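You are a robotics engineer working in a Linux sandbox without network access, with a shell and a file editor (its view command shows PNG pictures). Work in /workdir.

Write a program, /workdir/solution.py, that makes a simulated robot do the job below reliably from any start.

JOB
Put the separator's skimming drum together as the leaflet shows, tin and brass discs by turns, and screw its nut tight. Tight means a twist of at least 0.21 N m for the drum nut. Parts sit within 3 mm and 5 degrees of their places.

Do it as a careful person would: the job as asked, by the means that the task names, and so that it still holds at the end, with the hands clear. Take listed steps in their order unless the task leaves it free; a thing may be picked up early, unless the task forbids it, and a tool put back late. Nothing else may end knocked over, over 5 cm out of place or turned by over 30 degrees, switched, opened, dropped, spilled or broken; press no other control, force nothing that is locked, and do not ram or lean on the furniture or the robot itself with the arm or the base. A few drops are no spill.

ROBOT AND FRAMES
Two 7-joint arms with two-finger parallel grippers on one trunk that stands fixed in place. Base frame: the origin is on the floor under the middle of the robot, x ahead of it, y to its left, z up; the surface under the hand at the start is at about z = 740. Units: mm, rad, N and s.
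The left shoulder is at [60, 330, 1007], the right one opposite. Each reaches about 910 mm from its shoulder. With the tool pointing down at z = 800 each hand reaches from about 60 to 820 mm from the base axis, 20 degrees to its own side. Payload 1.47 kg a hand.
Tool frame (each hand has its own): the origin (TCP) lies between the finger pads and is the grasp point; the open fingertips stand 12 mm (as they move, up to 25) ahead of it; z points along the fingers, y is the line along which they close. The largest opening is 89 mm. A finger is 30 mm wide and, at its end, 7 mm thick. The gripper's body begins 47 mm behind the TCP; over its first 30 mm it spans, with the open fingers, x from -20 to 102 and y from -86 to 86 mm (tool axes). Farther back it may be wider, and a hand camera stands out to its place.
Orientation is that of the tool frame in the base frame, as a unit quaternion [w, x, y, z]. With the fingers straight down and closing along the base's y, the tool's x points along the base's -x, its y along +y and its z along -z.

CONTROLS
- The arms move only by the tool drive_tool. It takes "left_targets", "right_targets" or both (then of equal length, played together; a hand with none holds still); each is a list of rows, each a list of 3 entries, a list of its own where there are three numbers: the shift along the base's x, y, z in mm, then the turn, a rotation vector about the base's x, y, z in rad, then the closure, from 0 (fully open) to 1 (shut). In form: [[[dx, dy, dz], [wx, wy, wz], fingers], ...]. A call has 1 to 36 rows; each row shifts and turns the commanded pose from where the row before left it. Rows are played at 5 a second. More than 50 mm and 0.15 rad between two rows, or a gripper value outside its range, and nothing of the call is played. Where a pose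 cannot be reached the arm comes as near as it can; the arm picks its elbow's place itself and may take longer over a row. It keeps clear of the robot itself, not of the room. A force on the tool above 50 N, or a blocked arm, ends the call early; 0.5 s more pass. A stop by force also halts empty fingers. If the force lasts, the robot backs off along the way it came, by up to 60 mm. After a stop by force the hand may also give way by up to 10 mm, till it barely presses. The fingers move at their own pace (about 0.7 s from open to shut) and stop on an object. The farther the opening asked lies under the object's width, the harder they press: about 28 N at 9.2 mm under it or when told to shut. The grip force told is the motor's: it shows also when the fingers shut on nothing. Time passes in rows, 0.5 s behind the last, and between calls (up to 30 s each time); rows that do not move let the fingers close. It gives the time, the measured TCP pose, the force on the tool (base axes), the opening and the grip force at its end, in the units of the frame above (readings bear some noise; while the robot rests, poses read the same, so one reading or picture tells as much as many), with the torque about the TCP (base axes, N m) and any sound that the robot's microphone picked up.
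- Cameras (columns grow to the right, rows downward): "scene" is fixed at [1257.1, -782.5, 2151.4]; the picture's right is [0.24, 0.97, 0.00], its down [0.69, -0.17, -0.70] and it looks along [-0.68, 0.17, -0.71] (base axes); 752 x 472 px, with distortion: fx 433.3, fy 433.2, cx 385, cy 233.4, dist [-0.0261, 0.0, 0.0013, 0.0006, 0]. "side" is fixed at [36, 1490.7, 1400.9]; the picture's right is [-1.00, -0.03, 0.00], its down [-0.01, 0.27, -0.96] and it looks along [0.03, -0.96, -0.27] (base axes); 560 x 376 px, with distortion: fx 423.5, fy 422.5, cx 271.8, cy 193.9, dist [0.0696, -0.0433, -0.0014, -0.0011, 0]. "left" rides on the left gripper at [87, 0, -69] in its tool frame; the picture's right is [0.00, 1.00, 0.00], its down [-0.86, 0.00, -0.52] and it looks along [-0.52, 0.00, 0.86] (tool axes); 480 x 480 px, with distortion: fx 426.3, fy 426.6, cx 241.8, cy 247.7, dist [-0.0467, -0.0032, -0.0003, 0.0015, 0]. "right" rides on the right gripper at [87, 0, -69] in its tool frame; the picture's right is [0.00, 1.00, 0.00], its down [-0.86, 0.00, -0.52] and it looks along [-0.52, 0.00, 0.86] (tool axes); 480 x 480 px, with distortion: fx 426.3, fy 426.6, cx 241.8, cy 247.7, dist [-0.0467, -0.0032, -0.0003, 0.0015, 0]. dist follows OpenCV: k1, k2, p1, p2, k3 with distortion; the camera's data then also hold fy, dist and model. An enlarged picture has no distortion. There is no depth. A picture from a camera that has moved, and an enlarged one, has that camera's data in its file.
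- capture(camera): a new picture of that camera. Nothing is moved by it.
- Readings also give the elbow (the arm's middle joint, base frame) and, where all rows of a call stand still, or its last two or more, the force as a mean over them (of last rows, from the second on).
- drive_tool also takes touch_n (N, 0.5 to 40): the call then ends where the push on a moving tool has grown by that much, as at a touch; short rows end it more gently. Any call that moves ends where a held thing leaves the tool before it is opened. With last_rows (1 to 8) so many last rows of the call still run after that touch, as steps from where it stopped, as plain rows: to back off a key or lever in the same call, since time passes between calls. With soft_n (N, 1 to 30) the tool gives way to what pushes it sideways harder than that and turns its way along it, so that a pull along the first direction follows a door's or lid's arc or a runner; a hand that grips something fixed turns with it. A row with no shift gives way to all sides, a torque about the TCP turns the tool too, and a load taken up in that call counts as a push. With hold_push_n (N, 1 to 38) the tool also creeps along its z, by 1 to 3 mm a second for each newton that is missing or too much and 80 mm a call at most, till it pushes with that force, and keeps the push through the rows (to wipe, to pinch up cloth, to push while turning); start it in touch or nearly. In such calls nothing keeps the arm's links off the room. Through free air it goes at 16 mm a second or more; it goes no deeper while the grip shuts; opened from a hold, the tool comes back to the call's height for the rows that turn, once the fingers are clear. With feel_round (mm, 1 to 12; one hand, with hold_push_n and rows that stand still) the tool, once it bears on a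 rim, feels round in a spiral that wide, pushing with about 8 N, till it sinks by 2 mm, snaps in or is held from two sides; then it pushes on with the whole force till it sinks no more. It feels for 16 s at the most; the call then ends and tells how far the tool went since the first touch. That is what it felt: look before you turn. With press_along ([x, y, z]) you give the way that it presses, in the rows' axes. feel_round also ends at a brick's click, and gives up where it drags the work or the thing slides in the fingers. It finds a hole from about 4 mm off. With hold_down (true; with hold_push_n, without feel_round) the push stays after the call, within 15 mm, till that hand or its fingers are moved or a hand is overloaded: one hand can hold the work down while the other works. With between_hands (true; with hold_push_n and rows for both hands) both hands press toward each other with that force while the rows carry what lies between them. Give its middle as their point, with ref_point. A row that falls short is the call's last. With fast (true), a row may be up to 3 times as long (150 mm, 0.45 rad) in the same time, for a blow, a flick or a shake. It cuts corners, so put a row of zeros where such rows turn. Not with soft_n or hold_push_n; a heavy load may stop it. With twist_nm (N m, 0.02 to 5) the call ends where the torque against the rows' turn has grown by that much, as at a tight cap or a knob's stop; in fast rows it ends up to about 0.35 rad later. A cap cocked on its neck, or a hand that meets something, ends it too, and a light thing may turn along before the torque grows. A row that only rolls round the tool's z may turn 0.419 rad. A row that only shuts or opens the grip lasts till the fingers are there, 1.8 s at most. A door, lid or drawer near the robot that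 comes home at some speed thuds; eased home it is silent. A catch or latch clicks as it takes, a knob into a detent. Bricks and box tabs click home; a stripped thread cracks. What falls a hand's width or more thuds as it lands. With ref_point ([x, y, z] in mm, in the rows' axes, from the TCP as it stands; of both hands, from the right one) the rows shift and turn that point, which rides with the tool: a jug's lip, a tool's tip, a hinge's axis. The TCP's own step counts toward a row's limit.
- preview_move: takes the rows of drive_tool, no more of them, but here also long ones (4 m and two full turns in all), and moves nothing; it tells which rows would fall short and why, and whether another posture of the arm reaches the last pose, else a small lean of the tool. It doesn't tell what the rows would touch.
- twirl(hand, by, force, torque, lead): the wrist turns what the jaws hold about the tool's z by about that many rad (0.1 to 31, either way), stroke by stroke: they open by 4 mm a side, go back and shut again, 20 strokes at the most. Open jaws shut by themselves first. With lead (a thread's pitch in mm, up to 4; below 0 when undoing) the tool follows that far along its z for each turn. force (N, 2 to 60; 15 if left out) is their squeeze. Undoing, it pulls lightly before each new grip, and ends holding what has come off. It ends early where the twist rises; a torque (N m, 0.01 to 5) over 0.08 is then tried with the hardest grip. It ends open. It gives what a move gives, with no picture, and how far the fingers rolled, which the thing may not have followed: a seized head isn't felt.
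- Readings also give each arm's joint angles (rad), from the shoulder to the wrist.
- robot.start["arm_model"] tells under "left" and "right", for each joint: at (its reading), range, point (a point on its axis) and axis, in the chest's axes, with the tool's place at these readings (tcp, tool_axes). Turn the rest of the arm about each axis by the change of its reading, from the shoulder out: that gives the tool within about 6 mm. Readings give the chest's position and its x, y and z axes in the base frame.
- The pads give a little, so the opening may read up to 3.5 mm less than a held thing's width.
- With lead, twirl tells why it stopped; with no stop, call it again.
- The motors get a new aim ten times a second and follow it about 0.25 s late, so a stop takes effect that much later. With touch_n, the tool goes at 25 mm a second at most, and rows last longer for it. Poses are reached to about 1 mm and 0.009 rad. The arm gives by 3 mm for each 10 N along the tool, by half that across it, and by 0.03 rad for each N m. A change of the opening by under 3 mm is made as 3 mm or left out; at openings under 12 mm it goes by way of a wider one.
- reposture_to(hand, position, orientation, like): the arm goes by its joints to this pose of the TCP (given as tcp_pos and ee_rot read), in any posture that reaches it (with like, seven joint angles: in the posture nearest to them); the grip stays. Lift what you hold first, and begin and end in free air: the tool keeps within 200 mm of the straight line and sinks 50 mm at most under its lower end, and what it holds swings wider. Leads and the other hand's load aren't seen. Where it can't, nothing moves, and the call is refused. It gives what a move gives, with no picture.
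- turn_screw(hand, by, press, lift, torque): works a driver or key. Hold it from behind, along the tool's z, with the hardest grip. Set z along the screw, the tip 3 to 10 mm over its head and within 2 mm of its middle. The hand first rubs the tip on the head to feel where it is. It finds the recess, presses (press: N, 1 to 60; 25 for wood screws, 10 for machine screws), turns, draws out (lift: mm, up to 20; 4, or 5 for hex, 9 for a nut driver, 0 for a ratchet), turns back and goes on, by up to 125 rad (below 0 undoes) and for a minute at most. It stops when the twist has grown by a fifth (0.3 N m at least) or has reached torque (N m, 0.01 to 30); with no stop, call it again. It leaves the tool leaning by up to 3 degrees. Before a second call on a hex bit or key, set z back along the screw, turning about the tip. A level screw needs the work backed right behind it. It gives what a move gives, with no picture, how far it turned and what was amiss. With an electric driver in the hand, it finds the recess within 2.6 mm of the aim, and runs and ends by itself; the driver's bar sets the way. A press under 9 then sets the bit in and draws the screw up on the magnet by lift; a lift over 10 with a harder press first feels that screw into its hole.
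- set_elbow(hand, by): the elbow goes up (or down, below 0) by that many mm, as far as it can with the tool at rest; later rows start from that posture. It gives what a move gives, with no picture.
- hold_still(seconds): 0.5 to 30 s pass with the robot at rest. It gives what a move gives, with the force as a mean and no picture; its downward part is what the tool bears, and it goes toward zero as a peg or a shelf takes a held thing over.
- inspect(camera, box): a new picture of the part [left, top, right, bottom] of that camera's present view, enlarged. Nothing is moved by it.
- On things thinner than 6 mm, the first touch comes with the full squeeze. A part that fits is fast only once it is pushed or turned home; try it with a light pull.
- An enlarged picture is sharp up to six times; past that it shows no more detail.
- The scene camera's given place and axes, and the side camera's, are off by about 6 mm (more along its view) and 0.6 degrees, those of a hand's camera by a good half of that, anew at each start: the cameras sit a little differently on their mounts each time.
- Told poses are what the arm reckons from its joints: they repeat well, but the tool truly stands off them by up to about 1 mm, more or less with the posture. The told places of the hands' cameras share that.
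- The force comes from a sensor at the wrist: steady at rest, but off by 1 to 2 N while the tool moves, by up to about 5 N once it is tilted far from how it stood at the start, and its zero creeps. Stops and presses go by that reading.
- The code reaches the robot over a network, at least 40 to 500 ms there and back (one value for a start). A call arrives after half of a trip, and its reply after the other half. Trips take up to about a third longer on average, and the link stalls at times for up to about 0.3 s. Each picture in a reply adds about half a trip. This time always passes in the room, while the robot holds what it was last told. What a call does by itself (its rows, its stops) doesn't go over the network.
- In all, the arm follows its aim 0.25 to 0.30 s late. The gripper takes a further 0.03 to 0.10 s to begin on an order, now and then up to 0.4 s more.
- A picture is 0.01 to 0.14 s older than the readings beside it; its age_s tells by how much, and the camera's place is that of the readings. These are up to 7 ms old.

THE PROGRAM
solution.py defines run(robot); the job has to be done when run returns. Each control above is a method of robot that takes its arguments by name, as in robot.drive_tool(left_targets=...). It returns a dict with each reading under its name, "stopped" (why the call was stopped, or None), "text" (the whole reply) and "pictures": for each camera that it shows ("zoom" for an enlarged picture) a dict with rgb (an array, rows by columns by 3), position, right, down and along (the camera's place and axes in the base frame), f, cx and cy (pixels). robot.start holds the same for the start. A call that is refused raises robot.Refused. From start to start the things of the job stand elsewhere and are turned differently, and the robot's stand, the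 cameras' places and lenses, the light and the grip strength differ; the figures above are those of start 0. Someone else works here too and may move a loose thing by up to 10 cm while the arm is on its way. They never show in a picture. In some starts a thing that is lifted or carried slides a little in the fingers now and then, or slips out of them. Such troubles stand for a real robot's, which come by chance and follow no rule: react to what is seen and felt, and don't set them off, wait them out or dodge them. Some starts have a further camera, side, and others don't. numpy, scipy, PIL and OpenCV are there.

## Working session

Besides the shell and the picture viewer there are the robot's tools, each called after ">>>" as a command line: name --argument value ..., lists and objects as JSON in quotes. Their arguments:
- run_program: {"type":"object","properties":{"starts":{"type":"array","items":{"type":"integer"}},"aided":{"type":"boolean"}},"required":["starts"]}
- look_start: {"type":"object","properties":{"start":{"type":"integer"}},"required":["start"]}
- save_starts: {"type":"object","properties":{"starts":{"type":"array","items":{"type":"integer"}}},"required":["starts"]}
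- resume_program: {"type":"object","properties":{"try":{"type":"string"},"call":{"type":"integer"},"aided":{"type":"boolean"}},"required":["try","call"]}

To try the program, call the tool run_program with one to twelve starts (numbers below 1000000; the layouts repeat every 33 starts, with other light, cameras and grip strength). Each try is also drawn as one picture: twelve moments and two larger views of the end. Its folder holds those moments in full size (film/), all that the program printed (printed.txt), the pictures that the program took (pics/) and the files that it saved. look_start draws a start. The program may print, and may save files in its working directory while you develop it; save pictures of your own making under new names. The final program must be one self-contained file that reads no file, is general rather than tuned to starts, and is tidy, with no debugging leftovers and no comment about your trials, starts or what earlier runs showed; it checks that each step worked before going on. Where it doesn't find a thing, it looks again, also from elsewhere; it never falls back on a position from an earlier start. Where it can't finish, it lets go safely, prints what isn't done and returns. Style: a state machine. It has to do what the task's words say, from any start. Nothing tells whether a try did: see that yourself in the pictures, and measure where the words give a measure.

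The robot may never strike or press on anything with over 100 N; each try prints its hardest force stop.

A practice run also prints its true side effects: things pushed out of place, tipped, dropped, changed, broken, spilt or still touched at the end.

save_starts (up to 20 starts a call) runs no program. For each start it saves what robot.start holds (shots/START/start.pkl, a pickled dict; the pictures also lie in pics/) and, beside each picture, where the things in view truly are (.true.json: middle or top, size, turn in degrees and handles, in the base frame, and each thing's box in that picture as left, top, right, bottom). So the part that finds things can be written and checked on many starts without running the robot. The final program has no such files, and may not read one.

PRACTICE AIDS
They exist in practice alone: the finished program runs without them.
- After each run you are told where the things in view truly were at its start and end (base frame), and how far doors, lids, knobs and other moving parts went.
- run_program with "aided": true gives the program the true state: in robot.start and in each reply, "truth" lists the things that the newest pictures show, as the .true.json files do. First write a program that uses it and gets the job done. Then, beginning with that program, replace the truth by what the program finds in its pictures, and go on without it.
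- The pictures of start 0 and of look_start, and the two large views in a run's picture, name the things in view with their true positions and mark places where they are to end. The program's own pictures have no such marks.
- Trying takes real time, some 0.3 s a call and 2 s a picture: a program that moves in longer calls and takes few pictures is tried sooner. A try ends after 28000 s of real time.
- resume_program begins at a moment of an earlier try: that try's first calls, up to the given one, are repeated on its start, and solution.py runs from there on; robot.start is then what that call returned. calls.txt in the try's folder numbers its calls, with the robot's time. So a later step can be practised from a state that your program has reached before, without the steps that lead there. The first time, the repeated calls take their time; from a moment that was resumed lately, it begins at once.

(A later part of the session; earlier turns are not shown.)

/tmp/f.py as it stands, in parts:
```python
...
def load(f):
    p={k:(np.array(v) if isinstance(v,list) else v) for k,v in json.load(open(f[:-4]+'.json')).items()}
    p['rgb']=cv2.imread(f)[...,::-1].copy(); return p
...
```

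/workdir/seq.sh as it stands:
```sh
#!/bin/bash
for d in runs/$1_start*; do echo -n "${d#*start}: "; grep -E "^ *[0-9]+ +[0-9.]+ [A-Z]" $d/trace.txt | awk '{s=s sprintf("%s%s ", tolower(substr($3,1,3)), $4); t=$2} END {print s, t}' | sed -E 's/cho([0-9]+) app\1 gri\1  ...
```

>>> run_program --starts '[13,14,15,16,17,18,19,20,21,22,23,24]' --aided true

```text
start 13: the program ran to its end; ended at 539 s after 270 calls; force stops 0; side effects: none; picture: runs/028_start13/film.png
truly, at the start (base frame, mm): sealing ring middle [730.0, 180.0, 762.0], turned -90.0 degrees; tin disc middle [555.0, 175.0, 775.0], turned -90.0 degrees; brass disc middle [555.0, -55.0, 775.0], turned -90.0 degrees; tin disc middle [555.0, 265.0, 775.0], turned -90.0 degrees; brass disc middle [555.0, -145.0, 775.0], turned -90.0 degrees; tin disc middle [640.0, 175.0, 775.0], turned -90.0 degrees; brass disc middle [640.0, -55.0, 775.0], turned -90.0 degrees; tin disc middle [640.0, 265.0, 775.0], turned -90.0 degrees; dividing disc middle [640.0, -145.0, 779.0], turned -90.0 degrees; drum hood middle [745.0, -115.0, 781.0], turned -177.0 degrees; drum nut middle [763.0, 59.0, 758.0], turned 72.0 degrees; drum foot middle [600.0, 60.0, 800.0], turned -90.0 degrees; drying board middle [640.0, 60.0, 763.0], turned -90.0 degrees
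truly, at the end (base frame, mm): sealing ring middle [599.0, 61.0, 774.0], turned -45.0 degrees; tin disc middle [601.0, 60.0, 794.0], turned -79.0 degrees; brass disc middle [601.0, 60.0, 798.0], turned -79.0 degrees; tin disc middle [600.0, 60.0, 810.0], turned -85.0 degrees; brass disc middle [600.0, 60.0, 806.0], turned -84.0 degrees; tin disc middle [601.0, 60.0, 786.0], turned -79.0 degrees; brass disc middle [601.0, 60.0, 790.0], turned -79.0 degrees; tin disc middle [601.0, 60.0, 802.0], turned -81.0 degrees; dividing disc middle [600.0, 60.0, 818.0], turned -8.0 degrees; drum hood middle [600.0, 61.0, 805.0], turned -112.0 degrees; drum nut middle [600.0, 60.0, 841.0], turned 34.0 degrees; work kitchen light switch middle [901.0, 560.0, 1100.0], turned to 14.0 degrees (shut 0.0, open 14.0); drum foot middle [600.0, 60.0, 800.0], turned -89.0 degrees; drying board middle [640.0, 60.0, 763.0], turned -90.0 degrees; hall light switch middle [901.0, 655.0, 1100.0], turned to 14.0 degrees (shut 0.0, open 14.0)
truly, parts that move: work kitchen light switch turns from 0 (shut) to 14 (open) degrees: 14 at the start, 14 to 14 on the way, 14 at the end; hall light switch turns from 0 (shut) to 14 (open) degrees: 14 at the start, 14 to 14 on the way, 14 at the end; brown mailer right back ear turns from 90 (shut) to 0 (open) degrees: 0 at the start, 0 to 0 on the way, 0 at the end; brown mailer right front ear turns from 90 (shut) to 0 (open) degrees: -0 at the start, -0 to -0 on the way, -0 at the end; brown mailer right outer wall turns from 90 (shut) to 0 (open) degrees: 0 at the start, 0 to 0 on the way, 0 at the end; brown mailer right lid wing turns from 90 (shut) to 0 (open) degrees: 0 at the start, 0 to 0 on the way, 0 at the end
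step 11

start 14: the program ran to its end; ended at 764 s after 347 calls; force stops 0; side effects: none; picture: runs/028_start14/film.png
truly, at the start (base frame, mm): sealing ring middle [730.0, 80.0, 762.0], turned -90.0 degrees; tin disc middle [555.0, 75.0, 775.0], turned -90.0 degrees; brass disc middle [555.0, -155.0, 775.0], turned -90.0 degrees; tin disc middle [555.0, 165.0, 775.0], turned -90.0 degrees; brass disc middle [555.0, -245.0, 775.0], turned -90.0 degrees; tin disc middle [640.0, 75.0, 775.0], turned -90.0 degrees; brass disc middle [640.0, -155.0, 775.0], turned -90.0 degrees; tin disc middle [640.0, 165.0, 775.0], turned -90.0 degrees; dividing disc middle [640.0, -245.0, 779.0], turned -90.0 degrees; drum hood middle [757.0, -183.0, 781.0], turned 92.0 degrees; drum nut middle [768.0, -61.0, 758.0], turned -43.0 degrees; drum foot middle [600.0, -40.0, 800.0], turned -90.0 degrees; drying board middle [640.0, -40.0, 763.0], turned -90.0 degrees
truly, at the end (base frame, mm): sealing ring middle [601.0, -41.0, 774.0], turned -95.0 degrees; brass disc middle [600.0, -41.0, 798.0], turned -88.0 degrees; brass disc middle [600.0, -41.0, 806.0], turned -89.0 degrees; brass disc middle [600.0, -41.0, 790.0], turned -88.0 degrees; dividing disc middle [600.0, -41.0, 818.0], turned -89.0 degrees; drum hood middle [600.0, -41.0, 805.0], turned 90.0 degrees; drum nut middle [600.0, -40.0, 841.0], turned -74.0 degrees; work kitchen light switch middle [901.0, 460.0, 1100.0], turned to 14.0 degrees (shut 0.0, open 14.0); key dish middle [765.0, 690.0, 856.0], turned -77.0 degrees; hall light switch middle [901.0, 555.0, 1100.0], turned to 14.0 degrees (shut 0.0, open 14.0); drum foot middle [600.0, -40.0, 800.0], turned -89.0 degrees; shoe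 brush drawer middle [709.0, 705.0, 739.0], slid to 0.0 (shut 0.0, open 192.0); drying board middle [640.0, -40.0, 763.0], turned -90.0 degrees
truly, parts that move: work kitchen light switch turns from 0 (shut) to 14 (open) degrees: 14 at the start, 14 to 14 on the way, 14 at the end; hall light switch turns from 0 (shut) to 14 (open) degrees: 14 at the start, 14 to 14 on the way, 14 at the end; shoe brush drawer slides from 0 (shut) to 192 (open) mm: 0 at the start, 0 to 0 on the way, 0 at the end; brown mailer back wall turns from 90 (shut) to 0 (open) degrees: 0 at the start, 0 to 0 on the way, 0 at the end; brown mailer front wall turns from 90 (shut) to 0 (open) degrees: 0 at the start, 0 to 0 on the way, 0 at the end; brown mailer lid turns from 90 (shut) to 0 (open) degrees: 0 at the start, 0 to 0 on the way, 0 at the end
lost 10 364.8
Not done: drum nut and tightening the nut
give_up 10 761.4
step 10

start 15: the program ran to its end; ended at 532 s after 262 calls; force stops 0; side effects: none; picture: runs/028_start15/film.png
truly, at the start (base frame, mm): sealing ring middle [730.0, 130.0, 762.0], turned -90.0 degrees; tin disc middle [555.0, 125.0, 775.0], turned -90.0 degrees; brass disc middle [555.0, -105.0, 775.0], turned -90.0 degrees; tin disc middle [555.0, 215.0, 775.0], turned -90.0 degrees; brass disc middle [555.0, -195.0, 775.0], turned -90.0 degrees; tin disc middle [640.0, 125.0, 775.0], turned -90.0 degrees; brass disc middle [640.0, -105.0, 775.0], turned -90.0 degrees; tin disc middle [640.0, 215.0, 775.0], turned -90.0 degrees; dividing disc middle [640.0, -195.0, 779.0], turned -90.0 degrees; drum hood middle [730.0, -110.0, 781.0], turned -90.0 degrees; drum nut middle [725.0, 10.0, 758.0], turned -90.0 degrees; drum foot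 middle [600.0, 10.0, 800.0], turned -90.0 degrees; drying board middle [640.0, 10.0, 763.0], turned -90.0 degrees
truly, at the end (base frame, mm): tin disc middle [600.0, 10.0, 794.0], turned -91.0 degrees; brass disc middle [600.0, 10.0, 798.0], turned -88.0 degrees; brass disc middle [601.0, 10.0, 806.0], turned -89.0 degrees; brass disc middle [601.0, 10.0, 790.0], turned -88.0 degrees; dividing disc middle [600.0, 10.0, 818.0], turned -88.0 degrees; drum hood middle [600.0, 10.0, 805.0], turned -87.0 degrees; drum nut middle [600.0, 10.0, 841.0], turned -125.0 degrees; work kitchen light switch middle [901.0, 510.0, 1100.0], turned to 14.0 degrees (shut 0.0, open 14.0); key dish middle [765.0, 740.0, 856.0], turned -77.0 degrees
truly, parts that move: work kitchen light switch turns from 0 (shut) to 14 (open) degrees: 14 at the start, 14 to 14 on the way, 14 at the end; brown mailer back wall turns from 90 (shut) to 0 (open) degrees: 0 at the start, 0 to 0 on the way, 0 at the end; brown mailer front wall turns from 90 (shut) to 0 (open) degrees: 0 at the start, 0 to 0 on the way, 0 at the end; brown mailer lid turns from 90 (shut) to 0 (open) degrees: 0 at the start, 0 to 0 on the way, 0 at the end
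step 11

start 16: the program ran to its end; ended at 637 s after 269 calls; force stops 0; side effects: none; picture: runs/028_start16/film.png
truly, at the start (base frame, mm): sealing ring middle [730.0, 130.0, 762.0], turned -90.0 degrees; tin disc middle [555.0, 125.0, 775.0], turned -90.0 degrees; brass disc middle [555.0, -105.0, 775.0], turned -90.0 degrees; tin disc middle [555.0, 215.0, 775.0], turned -90.0 degrees; brass disc middle [555.0, -195.0, 775.0], turned -90.0 degrees; tin disc middle [640.0, 125.0, 775.0], turned -90.0 degrees; brass disc middle [640.0, -105.0, 775.0], turned -90.0 degrees; tin disc middle [640.0, 215.0, 775.0], turned -90.0 degrees; dividing disc middle [640.0, -195.0, 779.0], turned -90.0 degrees; drum hood middle [727.0, -195.0, 781.0], turned 108.0 degrees; drum nut middle [754.0, 14.0, 758.0], turned -170.0 degrees; drum foot middle [600.0, 10.0, 800.0], turned -90.0 degrees; drying board middle [640.0, 10.0, 763.0], turned -90.0 degrees
truly, at the end (base frame, mm): sealing ring middle [600.0, 10.0, 774.0], turned -94.0 degrees; tin disc middle [601.0, 10.0, 794.0], turned -88.0 degrees; brass disc middle [600.0, 10.0, 798.0], turned -87.0 degrees; tin disc middle [600.0, 10.0, 810.0], turned -88.0 degrees; brass disc middle [600.0, 10.0, 806.0], turned -87.0 degrees; tin disc middle [600.0, 10.0, 786.0], turned -88.0 degrees; brass disc middle [601.0, 10.0, 790.0], turned -88.0 degrees; tin disc middle [601.0, 10.0, 802.0], turned -88.0 degrees; drum hood middle [600.0, 10.0, 805.0], turned 109.0 degrees; drum nut middle [600.0, 10.0, 841.0], turned 162.0 degrees; work kitchen light switch middle [901.0, 510.0, 1100.0], turned to 14.0 degrees (shut 0.0, open 14.0); hall light switch middle [901.0, 605.0, 1100.0],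 turned to 14.0 degrees (shut 0.0, open 14.0); key dish middle [765.0, 740.0, 856.0], turned -77.0 degrees
truly, parts that move: work kitchen light switch turns from 0 (shut) to 14 (open) degrees: 14 at the start, 14 to 14 on the way, 14 at the end; hall light switch turns from 0 (shut) to 14 (open) degrees: 14 at the start, 14 to 14 on the way, 14 at the end; brown mailer right back ear turns from 90 (shut) to 0 (open) degrees: 0 at the start, 0 to 0 on the way, 0 at the end; brown mailer right front ear turns from 90 (shut) to 0 (open) degrees: -0 at the start, -0 to -0 on the way, -0 at the end; brown mailer right outer wall turns from 90 (shut) to 0 (open) degrees: 0 at the start, 0 to 0 on the way, 0 at the end; brown mailer right lid wing turns from 90 (shut) to 0 (open) degrees: 0 at the start, 0 to 0 on the way, 0 at the end
step 11

start 17: the program ran to its end; ended at 524 s after 264 calls; force stops 0; side effects: none; picture: runs/028_start17/film.png
truly, at the start (base frame, mm): sealing ring middle [730.0, 180.0, 762.0], turned -90.0 degrees; tin disc middle [555.0, 175.0, 775.0], turned -90.0 degrees; brass disc middle [555.0, -55.0, 775.0], turned -90.0 degrees; tin disc middle [555.0, 265.0, 775.0], turned -90.0 degrees; brass disc middle [555.0, -145.0, 775.0], turned -90.0 degrees; tin disc middle [640.0, 175.0, 775.0], turned -90.0 degrees; brass disc middle [640.0, -55.0, 775.0], turned -90.0 degrees; tin disc middle [640.0, 265.0, 775.0], turned -90.0 degrees; dividing disc middle [640.0, -145.0, 779.0], turned -90.0 degrees; drum hood middle [730.0, -60.0, 781.0], turned -90.0 degrees; drum nut middle [751.0, 80.0, 758.0], turned 0.0 degrees; key dish middle [765.0, 790.0, 856.0], turned -77.0 degrees; shoe brush middle [712.0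, 808.0, 752.0], turned -90.0 degrees; shoe brush drawer middle [709.0, 805.0, 739.0], slid to 0.0 (shut 0.0, open 192.0); drum foot middle [600.0, 60.0, 800.0], turned -90.0 degrees
truly, at the end (base frame, mm): sealing ring middle [601.0, 60.0, 774.0], turned -89.0 degrees; tin disc middle [601.0, 61.0, 794.0], turned -89.0 degrees; brass disc middle [601.0, 61.0, 798.0], turned -90.0 degrees; tin disc middle [601.0, 61.0, 810.0], turned -89.0 degrees; brass disc middle [601.0, 61.0, 806.0], turned -89.0 degrees; tin disc middle [601.0, 61.0, 786.0], turned -88.0 degrees; brass disc middle [601.0, 61.0, 790.0], turned -88.0 degrees; dividing disc middle [601.0, 61.0, 818.0], turned -89.0 degrees; drum hood middle [600.0, 60.0, 805.0], turned -90.0 degrees; drum nut middle [600.0, 60.0, 841.0], turned -85.0 degrees; work kitchen light switch middle [901.0, 560.0, 1100.0], turned to 14.0 degrees (shut 0.0, open 14.0); drum foot middle [600.0, 60.0, 800.0], turned -90.0 degrees; drying board middle [640.0, 60.0, 763.0], turned -90.0 degrees; hall light switch middle [901.0, 655.0, 1100.0], turned to 14.0 degrees (shut 0.0, open 14.0)
truly, parts that move: shoe brush drawer slides from 0 (shut) to 192 (open) mm: 0 at the start, 0 to 0 on the way, 0 at the end; work kitchen light switch turns from 0 (shut) to 14 (open) degrees: 14 at the start, 14 to 14 on the way, 14 at the end; hall light switch turns from 0 (shut) to 14 (open) degrees: 14 at the start, 14 to 14 on the way, 14 at the end; brown mailer back wall turns from 90 (shut) to 0 (open) degrees: 0 at the start, 0 to 0 on the way, 0 at the end; brown mailer front wall turns from 90 (shut) to 0 (open) degrees: 0 at the start, 0 to 0 on the way, 0 at the end; brown mailer lid turns from 90 (shut) to 0 (open) degrees: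 0 at the start, 0 to 0 on the way, 0 at the end
step 11

start 18: the program ran to its end; ended at 652 s after 296 calls; force stops 0; side effects: none; picture: runs/028_start18/film.png
truly, at the start (base frame, mm): sealing ring middle [730.0, 130.0, 762.0], turned -90.0 degrees; tin disc middle [555.0, 125.0, 775.0], turned -90.0 degrees; brass disc middle [555.0, -105.0, 775.0], turned -90.0 degrees; tin disc middle [555.0, 215.0, 775.0], turned -90.0 degrees; brass disc middle [555.0, -195.0, 775.0], turned -90.0 degrees; tin disc middle [640.0, 125.0, 775.0], turned -90.0 degrees; brass disc middle [640.0, -105.0, 775.0], turned -90.0 degrees; tin disc middle [640.0, 215.0, 775.0], turned -90.0 degrees; dividing disc middle [640.0, -195.0, 779.0], turned -90.0 degrees; drum hood middle [730.0, -149.0, 781.0], turned -70.0 degrees; drum nut middle [770.0, 41.0, 758.0], turned 42.0 degrees; drum foot middle [600.0, 10.0, 800.0], turned -90.0 degrees; drying board middle [640.0, 10.0, 763.0], turned -90.0 degrees
truly, at the end (base frame, mm): sealing ring middle [600.0, 9.0, 774.0], turned -99.0 degrees; brass disc middle [601.0, 10.0, 798.0], turned -91.0 degrees; brass disc middle [601.0, 11.0, 806.0], turned -91.0 degrees; brass disc middle [601.0, 10.0, 790.0], turned -91.0 degrees; dividing disc middle [601.0, 10.0, 818.0], turned -89.0 degrees; drum hood middle [600.0, 9.0, 805.0], turned -72.0 degrees; drum nut middle [600.0, 10.0, 841.0], turned 18.0 degrees; work kitchen light switch middle [901.0, 510.0, 1100.0], turned to 14.0 degrees (shut 0.0, open 14.0); hall light switch middle [901.0, 605.0, 1100.0], turned to 14.0 degrees (shut 0.0, open 14.0); key dish middle [765.0, 740.0, 856.0], turned -77.0 degrees; drum foot middle [600.0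, 10.0, 800.0], turned -91.0 degrees
truly, parts that move: work kitchen light switch turns from 0 (shut) to 14 (open) degrees: 14 at the start, 14 to 14 on the way, 14 at the end; hall light switch turns from 0 (shut) to 14 (open) degrees: 14 at the start, 14 to 14 on the way, 14 at the end; brown mailer back wall turns from 90 (shut) to 0 (open) degrees: 0 at the start, 0 to 0 on the way, 0 at the end; brown mailer front wall turns from 90 (shut) to 0 (open) degrees: 0 at the start, 0 to 0 on the way, 0 at the end; brown mailer lid turns from 90 (shut) to 0 (open) degrees: 0 at the start, 0 to 0 on the way, 0 at the end
lost 10 407.7
step 11

start 19: the program ran to its end; ended at 630 s after 270 calls; force stops 0; side effects: none; picture: runs/028_start19/film.png
truly, at the start (base frame, mm): sealing ring middle [730.0, 130.0, 762.0], turned -90.0 degrees; tin disc middle [555.0, 125.0, 775.0], turned -90.0 degrees; brass disc middle [555.0, -105.0, 775.0], turned -90.0 degrees; tin disc middle [555.0, 215.0, 775.0], turned -90.0 degrees; brass disc middle [555.0, -195.0, 775.0], turned -90.0 degrees; tin disc middle [640.0, 125.0, 775.0], turned -90.0 degrees; brass disc middle [640.0, -105.0, 775.0], turned -90.0 degrees; tin disc middle [640.0, 215.0, 775.0], turned -90.0 degrees; dividing disc middle [640.0, -195.0, 779.0], turned -90.0 degrees; drum hood middle [746.0, -184.0, 781.0], turned -80.0 degrees; drum nut middle [759.0, 44.0, 758.0], turned -24.0 degrees; drum foot middle [600.0, 10.0, 800.0], turned -90.0 degrees
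truly, at the end (base frame, mm): sealing ring middle [600.0, 9.0, 774.0], turned -86.0 degrees; tin disc middle [599.0, 9.0, 794.0], turned -89.0 degrees; brass disc middle [599.0, 9.0, 798.0], turned -89.0 degrees; tin disc middle [599.0, 9.0, 810.0], turned -88.0 degrees; brass disc middle [599.0, 9.0, 806.0], turned -89.0 degrees; tin disc middle [599.0, 10.0, 786.0], turned -88.0 degrees; brass disc middle [599.0, 10.0, 790.0], turned -92.0 degrees; tin disc middle [599.0, 9.0, 802.0], turned -90.0 degrees; dividing disc middle [599.0, 9.0, 818.0], turned -88.0 degrees; drum hood middle [599.0, 9.0, 805.0], turned -79.0 degrees; drum nut middle [600.0, 10.0, 841.0], turned -55.0 degrees
step 11

start 20: the program ran to its end; ended at 569 s after 267 calls; force stops 0; side effects: none; picture: runs/028_start20/film.png
truly, at the start (base frame, mm): sealing ring middle [730.0, 180.0, 762.0], turned -90.0 degrees; tin disc middle [555.0, 175.0, 775.0], turned -90.0 degrees; brass disc middle [555.0, -55.0, 775.0], turned -90.0 degrees; tin disc middle [555.0, 265.0, 775.0], turned -90.0 degrees; brass disc middle [555.0, -145.0, 775.0], turned -90.0 degrees; tin disc middle [640.0, 175.0, 775.0], turned -90.0 degrees; brass disc middle [640.0, -55.0, 775.0], turned -90.0 degrees; tin disc middle [640.0, 265.0, 775.0], turned -90.0 degrees; dividing disc middle [640.0, -145.0, 779.0], turned -90.0 degrees; drum hood middle [738.0, -99.0, 781.0], turned -171.0 degrees; drum nut middle [725.0, 60.0, 758.0], turned -90.0 degrees; drum foot middle [600.0, 60.0, 800.0], turned -90.0 degrees; drying board middle [640.0, 60.0, 763.0], turned -90.0 degrees
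truly, at the end (base frame, mm): sealing ring middle [600.0, 59.0, 774.0], turned -98.0 degrees; tin disc middle [601.0, 60.0, 794.0], turned -94.0 degrees; brass disc middle [601.0, 60.0, 798.0], turned -92.0 degrees; tin disc middle [600.0, 61.0, 810.0], turned -93.0 degrees; tin disc middle [601.0, 60.0, 786.0], turned -93.0 degrees; brass disc middle [601.0, 60.0, 790.0], turned -93.0 degrees; tin disc middle [601.0, 60.0, 802.0], turned -92.0 degrees; dividing disc middle [600.0, 60.0, 818.0], turned -93.0 degrees; drum hood middle [601.0, 59.0, 805.0], turned -172.0 degrees; drum nut middle [600.0, 60.0, 841.0], turned -133.0 degrees; drum foot middle [600.0, 60.0, 800.0], turned -91.0 degrees; drying board middle [640.0, 60.0, 763.0], turned -90.0 degrees
step 11

start 21: the program ran to its end; ended at 598 s after 267 calls; force stops 0; side effects: none; picture: runs/028_start21/film.png
truly, at the start (base frame, mm): sealing ring middle [730.0, 180.0, 762.0], turned -90.0 degrees; tin disc middle [555.0, 175.0, 775.0], turned -90.0 degrees; brass disc middle [555.0, -55.0, 775.0], turned -90.0 degrees; tin disc middle [555.0, 265.0, 775.0], turned -90.0 degrees; brass disc middle [555.0, -145.0, 775.0], turned -90.0 degrees; tin disc middle [640.0, 175.0, 775.0], turned -90.0 degrees; brass disc middle [640.0, -55.0, 775.0], turned -90.0 degrees; tin disc middle [640.0, 265.0, 775.0], turned -90.0 degrees; dividing disc middle [640.0, -145.0, 779.0], turned -90.0 degrees; drum hood middle [730.0, -60.0, 781.0], turned -90.0 degrees; drum nut middle [767.0, 114.0, 758.0], turned -53.0 degrees; drum foot middle [600.0, 60.0, 800.0], turned -90.0 degrees; drying board middle [640.0, 60.0, 763.0], turned -90.0 degrees
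truly, at the end (base frame, mm): sealing ring middle [601.0, 59.0, 774.0], turned -93.0 degrees; dividing disc middle [600.0, 60.0, 818.0], turned -89.0 degrees; drum hood middle [601.0, 60.0, 805.0], turned -88.0 degrees; drum nut middle [600.0, 60.0, 841.0], turned -90.0 degrees; work kitchen light switch middle [901.0, 560.0, 1100.0], turned to 14.0 degrees (shut 0.0, open 14.0); drum foot middle [600.0, 60.0, 800.0], turned -89.0 degrees; drying board middle [640.0, 60.0, 763.0], turned -90.0 degrees; hall light switch middle [901.0, 655.0, 1100.0], turned to 14.0 degrees (shut 0.0, open 14.0)
truly, parts that move: work kitchen light switch turns from 0 (shut) to 14 (open) degrees: 14 at the start, 14 to 14 on the way, 14 at the end; hall light switch turns from 0 (shut) to 14 (open) degrees: 14 at the start, 14 to 14 on the way, 14 at the end; brown mailer back wall turns from 90 (shut) to 0 (open) degrees: 0 at the start, 0 to 0 on the way, 0 at the end; brown mailer front wall turns from 90 (shut) to 0 (open) degrees: 0 at the start, 0 to 0 on the way, 0 at the end; brown mailer lid turns from 90 (shut) to 0 (open) degrees: 0 at the start, 0 to 0 on the way, 0 at the end
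step 11

start 22: the program ran to its end; ended at 557 s after 281 calls; force stops 0; side effects: none; picture: runs/028_start22/film.png
truly, at the start (base frame, mm): sealing ring middle [730.0, 130.0, 762.0], turned -90.0 degrees; tin disc middle [555.0, 125.0, 775.0], turned -90.0 degrees; brass disc middle [555.0, -105.0, 775.0], turned -90.0 degrees; tin disc middle [555.0, 215.0, 775.0], turned -90.0 degrees; brass disc middle [555.0, -195.0, 775.0], turned -90.0 degrees; tin disc middle [640.0, 125.0, 775.0], turned -90.0 degrees; brass disc middle [640.0, -105.0, 775.0], turned -90.0 degrees; tin disc middle [640.0, 215.0, 775.0], turned -90.0 degrees; dividing disc middle [640.0, -195.0, 779.0], turned -90.0 degrees; drum hood middle [749.0, -144.0, 781.0], turned 110.0 degrees; drum nut middle [725.0, 10.0, 758.0], turned -90.0 degrees; drum foot middle [600.0, 10.0, 800.0], turned -90.0 degrees; drying board middle [640.0, 10.0, 763.0], turned -90.0 degrees
truly, at the end (base frame, mm): sealing ring middle [601.0, 10.0, 774.0], turned -96.0 degrees; drum hood middle [600.0, 10.0, 805.0], turned 116.0 degrees; drum nut middle [600.0, 10.0, 841.0], turned -121.0 degrees; work kitchen light switch middle [901.0, 510.0, 1100.0], turned to 14.0 degrees (shut 0.0, open 14.0); hall light switch middle [901.0, 605.0, 1100.0], turned to 14.0 degrees (shut 0.0, open 14.0); key dish middle [765.0, 740.0, 856.0], turned -77.0 degrees
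truly, parts that move: work kitchen light switch turns from 0 (shut) to 14 (open) degrees: 14 at the start, 14 to 14 on the way, 14 at the end; hall light switch turns from 0 (shut) to 14 (open) degrees: 14 at the start, 14 to 14 on the way, 14 at the end; brown mailer back wall turns from 90 (shut) to 0 (open) degrees: 0 at the start, 0 to 0 on the way, 0 at the end; brown mailer front wall turns from 90 (shut) to 0 (open) degrees: 0 at the start, 0 to 0 on the way, 0 at the end; brown mailer lid turns from 90 (shut) to 0 (open) degrees: 0 at the start, 0 to 0 on the way, 0 at the end; brown mailer right front ear turns from 90 (shut) to 0 (open) degrees: -0 at the start, -0 to -0 on the way, -0 at the end; brown mailer tuck flap turns from 90 (shut) to 0 (open) degrees: 0 at the start, 0 to 0 on the way, 0 at the end
step 11

start 23: the program ran to its end; ended at 151 s after 77 calls; force stops 0; side effects: none; picture: runs/028_start23/film.png
truly, at the start (base frame, mm): sealing ring middle [730.0, 130.0, 762.0], turned -90.0 degrees; tin disc middle [555.0, 125.0, 775.0], turned -90.0 degrees; brass disc middle [555.0, -105.0, 775.0], turned -90.0 degrees; tin disc middle [555.0, 215.0, 775.0], turned -90.0 degrees; brass disc middle [555.0, -195.0, 775.0], turned -90.0 degrees; tin disc middle [640.0, 125.0, 775.0], turned -90.0 degrees; brass disc middle [640.0, -105.0, 775.0], turned -90.0 degrees; tin disc middle [640.0, 215.0, 775.0], turned -90.0 degrees; dividing disc middle [640.0, -195.0, 779.0], turned -90.0 degrees; drum hood middle [757.0, -94.0, 781.0], turned 61.0 degrees; drum nut middle [725.0, 10.0, 758.0], turned -90.0 degrees; drum foot middle [600.0, 10.0, 800.0], turned -90.0 degrees
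truly, at the end (base frame, mm): sealing ring middle [602.0, 12.0, 779.0], turned -95.0 degrees; tin disc middle [555.0, 125.0, 775.0], turned -90.0 degrees; brass disc middle [555.0, -105.0, 775.0], turned -90.0 degrees; tin disc middle [555.0, 215.0, 775.0], turned -90.0 degrees; brass disc middle [555.0, -195.0, 775.0], turned -90.0 degrees; tin disc middle [640.0, 125.0, 775.0], turned -90.0 degrees; brass disc middle [640.0, -105.0, 775.0], turned -90.0 degrees; tin disc middle [640.0, 215.0, 775.0], turned -90.0 degrees; dividing disc middle [640.0, -195.0, 779.0], turned -90.0 degrees; drum hood middle [757.0, -94.0, 781.0], turned 61.0 degrees; drum nut middle [725.0, 10.0, 758.0], turned -90.0 degrees; work kitchen light switch middle [901.0, 510.0, 1100.0], turned to 14.0 degrees (shut 0.0, open 14.0)
truly, parts that move: work kitchen light switch turns from 0 (shut) to 14 (open) degrees: 14 at the start, 14 to 14 on the way, 14 at the end; brown mailer back wall turns from 90 (shut) to 0 (open) degrees: 0 at the start, 0 to 0 on the way, 0 at the end
Not done: sealing ring, tin disc, brass disc, tin disc, brass disc, tin disc, brass disc, tin disc, dividing disc, drum hood, drum nut and tightening the nut
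give_up 0 147.3
step 0

start 24: the program ran to its end; ended at 594 s after 263 calls; force stops 0; side effects: none; picture: runs/028_start24/film.png
truly, at the start (base frame, mm): sealing ring middle [730.0, 180.0, 762.0], turned -90.0 degrees; tin disc middle [555.0, 175.0, 775.0], turned -90.0 degrees; brass disc middle [555.0, -55.0, 775.0], turned -90.0 degrees; tin disc middle [555.0, 265.0, 775.0], turned -90.0 degrees; brass disc middle [555.0, -145.0, 775.0], turned -90.0 degrees; tin disc middle [640.0, 175.0, 775.0], turned -90.0 degrees; brass disc middle [640.0, -55.0, 775.0], turned -90.0 degrees; tin disc middle [640.0, 265.0, 775.0], turned -90.0 degrees; dividing disc middle [640.0, -145.0, 779.0], turned -90.0 degrees; drum hood middle [757.0, -157.0, 781.0], turned 118.0 degrees; drum nut middle [745.0, 83.0, 758.0], turned 89.0 degrees; key dish middle [765.0, 790.0, 856.0], turned -77.0 degrees; shoe brush middle [712.0, 808.0, 752.0], turned -90.0 degrees; shoe brush drawer middle [709.0, 805.0, 739.0], slid to 0.0 (shut 0.0, open 192.0); drum foot middle [600.0, 60.0, 800.0], turned -90.0 degrees
truly, at the end (base frame, mm): sealing ring middle [600.0, 59.0, 774.0], turned -89.0 degrees; dividing disc middle [600.0, 59.0, 818.0], turned -89.0 degrees; drum hood middle [599.0, 60.0, 805.0], turned 118.0 degrees; drum nut middle [600.0, 60.0, 841.0], turned 54.0 degrees; work kitchen light switch middle [901.0, 560.0, 1100.0], turned to 14.0 degrees (shut 0.0, open 14.0); drum foot middle [600.0, 60.0, 800.0], turned -90.0 degrees; drying board middle [640.0, 60.0, 763.0], turned -90.0 degrees
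truly, parts that move: shoe brush drawer slides from 0 (shut) to 192 (open) mm: 0 at the start, 0 to 0 on the way, 0 at the end; work kitchen light switch turns from 0 (shut) to 14 (open) degrees: 14 at the start, 14 to 14 on the way, 14 at the end; brown mailer back wall turns from 90 (shut) to 0 (open) degrees: 0 at the start, 0 to 0 on the way, 0 at the end; brown mailer right outer wall turns from 90 (shut) to 0 (open) degrees: 0 at the start, 0 to 0 on the way, 0 at the end; brown mailer lid turns from 90 (shut) to 0 (open) degrees: 0 at the start, 0 to 0 on the way, 0 at the end
step 11
```

```bash
cd /workdir; ./seq.sh 028; sed -n '/CHOOSE 10/,$p' runs/028_start14/trace.txt | cut -c1-170 | grep -v "drum foot" | head -60
```

```text
13: 0+ 1+ 2+ 3+ 4+ 5+ 6+ 7+ 8+ 9+ cho10 app10 10+ scr10 fin11  536.3
14: 0+ 1+ 2+ 3+ 4+ 5+ 6+ 7+ 8+ 9+ cho10 app10 cho10 app10 gri10 car10 los10 che10 sur10 10+ scr10 giv10 fin10  761.4
15: 0+ 1+ 2+ 3+ 4+ 5+ 6+ 7+ 8+ 9+ 10+ scr10 fin11  528.6
16: 0+ 1+ 2+ 3+ 4+ 5+ 6+ 7+ 8+ 9+ cho10 app10 10+ scr10 fin11  633.3
17: 0+ 1+ 2+ 3+ 4+ 5+ 6+ 7+ 8+ 9+ 10+ scr10 fin11  521.5
18: 0+ 1+ 2+ 3+ 4+ 5+ 6+ 7+ 8+ 9+ cho10 app10 cho10 app10 gri10 car10 los10 che10 sur10 cho10 app10 10+ scr10 fin11  647.6
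19: 0+ 1+ 2+ 3+ 4+ 5+ 6+ 7+ 8+ 9+ cho10 app10 10+ scr10 fin11  625.7
20: 0+ 1+ 2+ 3+ 4+ 5+ 6+ 7+ 8+ 9+ cho10 app10 10+ scr10 fin11  565.9
21: 0+ 1+ 2+ 3+ 4+ 5+ 6+ 7+ 8+ 9+ 10+ scr10 fin11  594.2
22: 0+ 1+ 2+ 3+ 4+ 5+ 6+ 7+ 8+ cho9 app9 sur9 9+ cho10 app10 10+ scr10 fin11  553.5
23: 0+ sur0 cho0 sur0 cho0 sur0 cho0 sur0 cho0 giv0 fin0  147.3
24: 0+ 1+ 2+ 3+ 4+ 5+ 6+ 7+ 8+ 9+ 10+ scr10 fin11  591.1
 222  344.9 CHOOSE 10 try 0
 222  344.9   grasp right [765.5 -62.8 783.9] z [ 24.   0. -97.] x [97. -0. 24.] 0
 222  344.9 APPROACH 10 try 1
 224  347.3   pic 61 drum nut [767.8 -61.1 761. ] d [ 4.4  1.7 -2.2] tilt 0.7 q 0.84 yellow err [-0.2 -0.1  3. ] (tilt 0 yaw -43.0)
 226  349.0   pic 62 drum nut [765.7 -60.6 756.8] d [-2.1  0.4 -4.2] tilt 0.3 q 0.78 yellow err [-2.3  0.4 -1.2] (tilt 0 yaw -43.0)
 226  349.0 CHOOSE 10 try 1
 226  349.0   grasp right [767.5 -60.5 779.2] z [ 24.  -0. -97.] x [97.  0. 24.] 0
 226  349.0 APPROACH 10 try 2
 228  350.7   pic 63 drum nut [766.8 -60.5 759.1] d [1.  0.1 2.3] tilt 0.4 q 0.78 yellow err [-1.2  0.5  1.1] (tilt 0 yaw -43.0)
 230  352.4   pic 64 drum nut [765.3 -60.7 756.5] d [-1.4 -0.1 -2.6] tilt 0.4 q 0.76 yellow err [-2.7  0.3 -1.5] (tilt 0 yaw -43.0)
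 230  352.4 GRIP 10 try 2
 231  353.5     drive_tool right [768.1, -60.9, 804.6] F [0.8, 0.1, -0.1] w 45.3 gf 0.1   
 232  355.7     drive_tool right [766.4, -60.8, 778.8] F [0.9, 0.0, 0.1] w 45.3 gf 0.1   
 233  357.4     drive_tool right [766.4, -60.7, 779.1] F [1.0, 0.3, 0.5] w 29.2 gf 22.5   
 233  357.4 CARRY 10 try 2
 234  358.5     drive_tool right [766.2, -60.8, 808.4] F [0.8, -0.2, -0.9] w 29.2 gf 22.7   
 235  360.0     drive_tool right [766.0, -61.1, 886.6] F [0.9, 0.0, -0.8] w 29.2 gf 22.7   
 236  361.6     drive_tool right [639.8, -48.5, 888.4] F [1.1, 0.0, -0.3] w 20.5 gf 0.1 row 5 (right hand): the held thing left the tool ['thud'] 
 236  361.6 LOST 10 try 2
 238  364.8 CHECK 10 try 2
 239  364.8   pic 65 drum nut [601.8 -40.2 845.2] d [ 3.9  0.1 -3.4] tilt 2.8 q 0.34 grey err [-93.2  15.8  87.2] (tilt 0 yaw -45.0)
 239  364.8 SURVEY 10 try 2
 244  373.2   loose [('drum nu', [692, -54, 753], 0.9, 0)] dots 30.4
 244  373.2 CHOOSE 10 try 2
 244  373.2   grasp right [691.8 -53.8 776.4] z [  -1.   -0. -100.] x [100.  -0.  -1.] 0
 244  373.2 APPROACH 10 try 3
 247  379.8   pic 68 drum nut [693.  -55.6 756.7] d [ 1.2 -1.7  3.6] tilt 0.4 q 0.73 yellow err [-2.   0.4 -1.3] (tilt 0 yaw -45.0)
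 249  381.4   pic 69 drum nut [692.9 -55.6 756.9] d [-0.2 -0.   0.2] tilt 0.1 q 0.87 yellow err [-2.1  0.4 -1.1] (tilt 0 yaw -45.0)
 249  381.4 GRIP 10 try 3
 250  382.6     drive_tool right [692.9, -55.6, 800.6] F [1.0, 0.2, 0.2] w 45.5 gf 0.1   
 251  384.6     drive_tool right [692.5, -55.5, 776.8] F [0.7, 0.2, 0.3] w 45.5 gf 0.0   
 252  386.5     drive_tool right [692.5, -55.4, 776.9] F [0.8, 0.4, 0.3] w 28.8 gf 25.0   
 252  386.5 CARRY 10 try 3
 253  387.6     drive_tool right [692.3, -55.5, 807.3] F [0.8, 0.3, -0.5] w 28.8 gf 24.6   
 254  389.3     drive_tool right [692.6, -56.0, 884.7] F [0.9, 0.2, 0.0] w 28.8 gf 24.3   
 255  391.4     drive_tool right [557.7, -39.4, 884.2] F [1.0, 0.4, -0.4] w 28.8 gf 24.4   
 256  391.4   pic 70 drum nut [558.1 -39.5 864.9] d [0.1 0.1 0.8] tilt 1.1 q 0.70 yellow err [-1.9 -0.5 -1.1] (tilt 0 yaw -45.0)
 256  391.4 ALIGN 10 try 3
 258  393.3   pic 71 drum nut [598.7 -40.6 858.5] d [0.2 0.  0.2] tilt 0.5 q 0.74 yellow err [-1.3  0.4 -0.5] (tilt 1 yaw -45.0)
 258  393.3 INSERT 10 try 3
 259  395.2     drive_tool right [597.7, -40.7, 868.1] F [0.8, 0.7, 2.5] w 28.8 gf 24.0   
 259  395.2 RELEASE 10 try 3
 261  398.0 CHECK 10 try 3
 262  398.0   pic 72 drum nut [598.3 -40.2 848.8] d [0.2 0.2 0.2] tilt 0.8 q 0.83 yellow err [-1.7 -0.2 -1.2] (tilt 0 yaw -45.0)
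 262  398.0 SCREW 10 try 3
 264  399.6   pic 73 drum nut [598.4 -40.2 848.9] d [0.3 0.2 0.3] tilt 0.8 q 0.84 yellow err [-1.6 -0.2 -1.1] (tilt 0 yaw -45.0)
 266  402.4     drive_tool right [598.2, -41.0, 870.6] F [0.8, 0.3, 0.0] w 43.2 gf 0.1   
 267  453.9     twirl right [599.1, -40.4, 868.2] F [0.9, 0.1, 0.0] w 44.4 gf 0.0   
 271  459.2   pic 74 drum nut [599.2 -40.2 845.7] d [ 0.8 -0.1 -0.8] tilt 1.0 q 0.77 yellow err [-0.8 -0.2 -0.3] (tilt 0 yaw -128.0)
 273  462.3     drive_tool right [599.2, -40.3, 867.3] F [1.0, 0.0, 0.2] w 44.4 gf 0.0   
 274  513.6     twirl right [598.4, -40.3, 864.6] F [0.8, 0.2, 0.0] w 44.9 gf 0.0   
 278  518.8   pic 75 drum nut [599.  -40.2 842.7] d [-0.2  0.  -0.2] tilt 1.2 q 0.83 yellow err [-1.  -0.2 -0.3] (tilt 0 yaw 148.0)
 280  521.8     drive_tool right [598.0, -40.2, 864.6] F [0.8, 0.2, 0.2] w 44.9 gf 0.0   
 281  571.1     twirl right [598.3, -40.0, 863.3] F [1.0, 0.2, -0.2] w 44.9 gf 0.1 the twist at the wrist rose to the torque asked for  
 285  574.5   pic 76 drum nut [600.  -40.5 841.6] d [ 1.  -0.3 -0.1] tilt 2.4 q 0.84 yellow err [ 0.  -0.5  0.6] (tilt 0 yaw -72.0)
 287  577.4     drive_tool right [598.0, -40.5, 863.2] F [1.2, 0.2, 0.1] w 44.9 gf 0.2   
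 288  590.9     twirl right [598.2, -40.0, 863.1] F [0.8, 0.2, 0.2] w 43.7 gf 0.0 the twist at the wrist rose to the torque asked for  
 292  594.9   pic 77 drum nut [599.9 -40.5 841.6] d [-0.2 -0.1  0.1] tilt 2.7 q 0.82 yellow err [-0.1 -0.5  0.6] (tilt 0 yaw -71.0)
 294  597.8     drive_tool right [597.5, -40.8, 862.8] F [0.8, 0.3, 0.2] w 43.7 gf 0.0   
 295  611.5     twirl right [598.0, -39.9, 862.5] F [0.7, 0.1, 0.1] w 44.4 gf 0.0 the twist at the wrist rose to the torque asked for  
```

```bash
cd /workdir && cat > slides.py <<'E'
import sys,glob,pickle,numpy as np,math
np.set_printoptions(precision=1,suppress=True)
for d in sorted(glob.glob(f'runs/{sys.argv[1]}_start*')):
    log=pickle.load(open(d+'/log.pkl','rb')); out=[]
    for i,e in enumerate(log):
        if e['tag'] in('carry','align') and e['fits']:
            f=e['fits'][0]; dp=f[3]-f[1]; dt=math.degrees(math.acos(min(1,f[2][:,2]@f[4][:,2])))
            if np.linalg.norm(dp)>2 or dt>2 or f[5]<0.6: out.append(f"{e['step']}{e['tag'][0]}#{i} {dp} {dt:.1f}d q{f[5]:.2f}")
    print(d[-2:],'; '.join(out))
E
python3 slides.py 028; grep -h "left the tool" runs/028*/trace.txt | cut -c1-150; sed -n '/CHOOSE 10/,/LOST/p' runs/028_start18/trace.txt | cut -c1-170 | tail -12; cut -c1-170 runs/028_start23/trace.txt | sed -n '/GRIP 0/,/SURVEY/p'
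```

```text
13 10c#65 [ 1.1 -0.9  2.2] 0.8d q0.65
14 
15 
16 
17 
18 10c#72 [ 1.  -0.4 -0. ] 2.2d q0.71
19 
20 
21 
22 
23 0c#13 [-3.  -0.9 -0.7] 0.4d q0.78
24 
 236  361.6     drive_tool right [639.8, -48.5, 888.4] F [1.1, 0.0, -0.3] w 20.5 gf 0.1 row 5 (right hand): the held thing left the tool ['thud'] 
 236  400.8     drive_tool left [769.0, 40.9, 810.3] F [-0.6, -0.4, -0.2] w 20.1 gf 0.1 row 2 (left hand): the held thing left the tool  
 277  511.1     twirl left [599.7, 9.7, 865.6] F [-0.5, -0.4, 0.1] w 44.6 gf 0.1   
 281  516.9   pic 78 drum foot [599.3  10.  799.4] d [-0.7  0.8 -0.1] tilt 0.0 q 0.75 grey err [-0.7 -0.  -0.6] (tilt 0 yaw -93.0)
 281  516.9   pic 78 drum nut [598.2   9.9 844.2] d [-0.6  0.8  0.3] tilt 1.6 q 0.78 yellow err [-1.8 -0.1 -1.8] (tilt 0 yaw -37.0)
 283  520.3     drive_tool left [599.0, 10.2, 865.4] F [-0.6, -0.6, 0.0] w 44.6 gf 0.1   
 284  572.6     twirl left [599.5, 10.2, 861.9] F [-0.3, -0.4, 0.2] w 44.9 gf 0.1   
 288  578.4   pic 79 drum foot [599.3  10.1 799.5] d [-0.   0.1 -0. ] tilt 0.0 q 0.75 grey err [-0.7  0.1 -0.5] (tilt 0 yaw -93.0)
 288  578.4   pic 79 drum nut [598.4  10.  841.3] d [0.2 0.1 1. ] tilt 1.8 q 0.74 yellow err [-1.6 -0.  -1.7] (tilt 0 yaw -121.0)
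 290  581.8     drive_tool left [599.0, 10.4, 862.3] F [-0.5, -0.5, 0.1] w 44.9 gf 0.0   
 291  641.7     twirl left [600.0, 9.6, 859.8] F [-0.7, -0.3, 0.1] w 45.5 gf 0.1 the twist at the wrist rose to the torque asked for  
 295  647.6   pic 80 drum foot [599.1   9.7 799.3] d [-0.2 -0.4 -0.3] tilt 0.0 q 0.77 grey err [-0.9 -0.3 -0.7] (tilt 0 yaw -91.0)
 295  647.6   pic 80 drum nut [598.8   9.6 839.2] d [ 0.3 -0.4  1.1] tilt 2.3 q 0.81 yellow err [-1.2 -0.4 -1.8] (tilt 0 yaw 18.0)
 295  647.6 FINISH 11 try 4
  36   72.2 GRIP 0 try 1
  37   73.6     drive_tool left [728.3, 157.8, 802.3] F [0.2, 0.3, 0.3] w 20.8 gf 0.1   
  38   74.9     drive_tool left [728.7, 157.8, 788.0] F [0.0, 0.4, 0.5] w 20.8 gf 0.1   
  39   76.5     drive_tool left [728.2, 157.9, 785.6] F [-0.2, 0.3, 0.7] w 20.8 gf 0.1 row 5 (left hand): TOUCH  
  40   78.2     drive_tool left [728.2, 158.0, 785.6] F [0.1, 0.2, 0.2] w 8.4 gf 27.6   
  40   78.2 CARRY 0 try 1
  41   79.5     drive_tool left [727.9, 158.3, 816.3] F [0.1, 0.4, 0.0] w 8.4 gf 28.4   
  42   80.9     drive_tool left [727.8, 158.9, 887.2] F [0.0, 0.3, 0.0] w 8.4 gf 28.2   
  43   83.4     drive_tool left [560.4, 37.5, 886.7] F [0.1, 0.2, -0.2] w 8.4 gf 27.5   
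  44   83.4   pic 13 sealing ring [557.1   8.7 860.6] d [-3.  -0.9 -0.7] tilt 0.5 q 0.78 red err [-2.9 -1.3 -2.4] (tilt 0 yaw -94.0)
  44   83.4   pic 13 drum foot [599.4   9.9 799. ] d [-1.   0.2 -1.5] tilt 0.0 q 0.77 grey err [-0.6 -0.1 -1. ] (tilt 0 yaw -90.0)
  44   83.4 ALIGN 0 try 1
  46   85.6   pic 14 sealing ring [600.9  10.1 856.3] d [0.2 0.  0.2] tilt 0.3 q 0.78 red err [-2.1 -0.9 -2.7] (tilt 1 yaw -94.0)
  46   85.6 INSERT 0 try 1
  47   87.0     drive_tool left [602.3, 38.4, 882.3] F [0.1, 0.3, 0.2] w 8.4 gf 28.1   
  48   90.9     drive_tool left [602.3, 38.5, 830.8] F [-0.2, 0.3, -0.1] w 8.4 gf 27.7   
  48   90.9 RELEASE 0 try 1
  50   94.0 CHECK 0 try 1
  52   95.3   pic 15 drum foot [599.1   9.9 798.6] d [-0.8 -0.2 -1.9] tilt 0.0 q 0.69 grey err [-0.9 -0.1 -1.4] (tilt 0 yaw -90.0)
  52   95.3   pic 15 sealing ring [600.4  12.1 776.8] d [0.3 2.2 2. ] tilt 2.7 q 0.84 red err [-1.6  0.1 -2.2] (tilt 4 yaw -95.0)
  52   95.3 SURVEY 0 try 1
```

```bash
cd /workdir && cat > errs.py <<'E'
import sys,glob,pickle,numpy as np,math
from collections import defaultdict
np.set_printoptions(precision=1,suppress=True,linewidth=200)
D=defaultdict(list)
for d in sorted(sum([glob.glob(f'runs/{a}_start*') for a in sys.argv[1:]],[])):
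    log=pickle.load(open(d+'/log.pkl','rb'))
    for i,e in enumerate(log):
        if e['tag'] in('carry','align','check','approach','screw') and e['truth']:
            for f in e['fits']:
                c=[t for t in e['truth'] if t['name']==f[0]]
                if not c or f[5]<0.5: continue
                t=min(c,key=lambda t:np.linalg.norm(np.array(t['centre'])-f[3])); err=f[3]-t['centre']
                if np.linalg.norm(err)<8: D[(f[0].replace('tin ','').replace('brass ',''),e['tag'])].append((d[-7:]+e['side'],err))
base=defaultdict(list)
for k in (('drum foot','carry'),('drum foot','check')):
    for r,err in D[k]: base[r].append(err)
print('foot by run/side:',{r[5:8]:np.mean(v,0).round(1).tolist() for r,v in base.items()})
for k in sorted(D):
    a=np.array([err-np.mean(base[r],0) for r,err in D[k] if r in base]); print(k,len(a),'mean',a.mean(0),'sd',a.std(0),'max',np.abs(a).max(0))
E
python3 errs.py 028 027
```

```text
foot by run/side: {'t0l': [-0.2, -0.6, 0.4], 't0r': [0.8, -0.5, 1.1], 't2l': [0.9, -0.4, 2.2], 't2r': [-0.3, -0.2, 0.1], 't5l': [-0.1, -1.0, 0.7], 't5r': [-1.6, -0.3, -0.8], '13l': [-0.0, 0.7, -0.4], '13r': [-0.5, 0.5, 0.6], '14l': [0.2, -0.5, 0.3], '14r': [-1.1, -0.4, -0.1], '15l': [-1.0, -0.9, 0.1], '15r': [-0.5, -1.1, 0.3], '16l': [-0.2, 0.0, 0.5], '16r': [0.0, -0.4, 0.2], '17l': [-0.6, 0.1, -0.3], '17r': [-0.9, 0.4, -0.0], '18l': [-0.9, -0.5, -1.0], '18r': [-1.3, -0.2, -0.9], '19l': [0.6, -0.2, 0.9], '19r': [0.7, -2.1, -0.3], '20l': [-0.7, -0.5, -1.0], '20r': [-0.1, -0.3, 0.0], '21l': [-0.1, 0.3, -0.5], '21r': [0.9, 0.4, 0.8], '22l': [-0.7, -0.1, -0.6], '22r': [-1.0, 0.3, -0.5], '23l': [-0.7, -0.1, -1.2], '24l': [-0.0, -1.1, 0.4], '24r': [-0.1, -0.3, -0.3]}
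('disc', 'align') 104 mean [-0.1  0.1 -0.1] sd [0.4 0.4 0.4] max [1.  1.5 1. ]
('disc', 'approach') 186 mean [-0.1  0.1 -0.2] sd [0.3 0.3 0.3] max [1.  1.2 1. ]
('disc', 'carry') 102 mean [-0.2  0.1 -0.1] sd [0.5 0.4 0.4] max [1.2 1.  1. ]
('disc', 'check') 93 mean [0.1 0.2 0. ] sd [0.5 0.4 0.5] max [1.6 1.1 1.5]
('dividing disc', 'align') 16 mean [-0.2  0.2 -0.2] sd [0.4 0.4 0.4] max [1.  0.9 0.7]
('dividing disc', 'approach') 26 mean [-0.3  0.2 -0.7] sd [0.3 0.4 0.3] max [0.9 0.8 1.2]
('dividing disc', 'carry') 16 mean [-0.1 -0.  -0.1] sd [0.4 0.4 0.4] max [0.8 0.8 0.6]
('dividing disc', 'check') 13 mean [-0.2  0.2  0.1] sd [0.5 0.5 0.5] max [1.  0.8 1.4]
('drum foot', 'carry') 158 mean [-0.  -0.  -0.1] sd [0.4 0.4 0.2] max [1.1 1.  1.3]
('drum foot', 'check') 148 mean [0.  0.  0.1] sd [0.4 0.3 0.2] max [1.1 1.  0.6]
('drum foot', 'screw') 56 mean [0.1 0.1 0.1] sd [0.3 0.3 0.3] max [0.8 1.  0.7]
('drum hood', 'align') 13 mean [0.4 0.  0.4] sd [0.4 0.6 0.5] max [1.1 1.1 1.7]
('drum hood', 'approach') 27 mean [0.5 0.1 0.7] sd [0.4 0.4 0.3] max [1.3 0.8 1.4]
('drum hood', 'carry') 13 mean [0.2 0.1 0.4] sd [0.5 0.5 0.5] max [1.5 1.  1.3]
('drum hood', 'check') 13 mean [0.5 0.1 1.1] sd [0.5 0.3 0.3] max [1.5 0.7 1.4]
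('drum nut', 'align') 14 mean [-0.9  0.2 -1.3] sd [0.6 0.4 0.9] max [2.1 1.  3.2]
('drum nut', 'approach') 50 mean [-0.6  0.3 -0.6] sd [1.1 0.4 2.1] max [2.7 0.9 5. ]
('drum nut', 'carry') 12 mean [-1.2  0.2 -1.6] sd [0.5 0.4 0.6] max [2.1 0.7 3. ]
('drum nut', 'check') 12 mean [-0.4  0.1 -1.2] sd [0.6 0.3 0.4] max [1.7 0.9 2.1]
('drum nut', 'screw') 56 mean [-0.3  0.1 -0.7] sd [0.7 0.3 0.8] max [1.4 0.8 2.5]
('sealing ring', 'align') 15 mean [-0.2 -0.1 -0.2] sd [0.5 0.5 0.6] max [1.3 1.  1.6]
('sealing ring', 'approach') 30 mean [-0.5 -0.  -0.7] sd [0.3 0.3 0.4] max [1.3 0.6 1.8]
('sealing ring', 'carry') 15 mean [-0.6 -0.2 -0.4] sd [0.6 0.5 0.5] max [2.1 1.2 1.3]
('sealing ring', 'check') 15 mean [-0.8  0.2 -0. ] sd [0.4 0.4 0.6] max [1.6 0.8 1.2]
```

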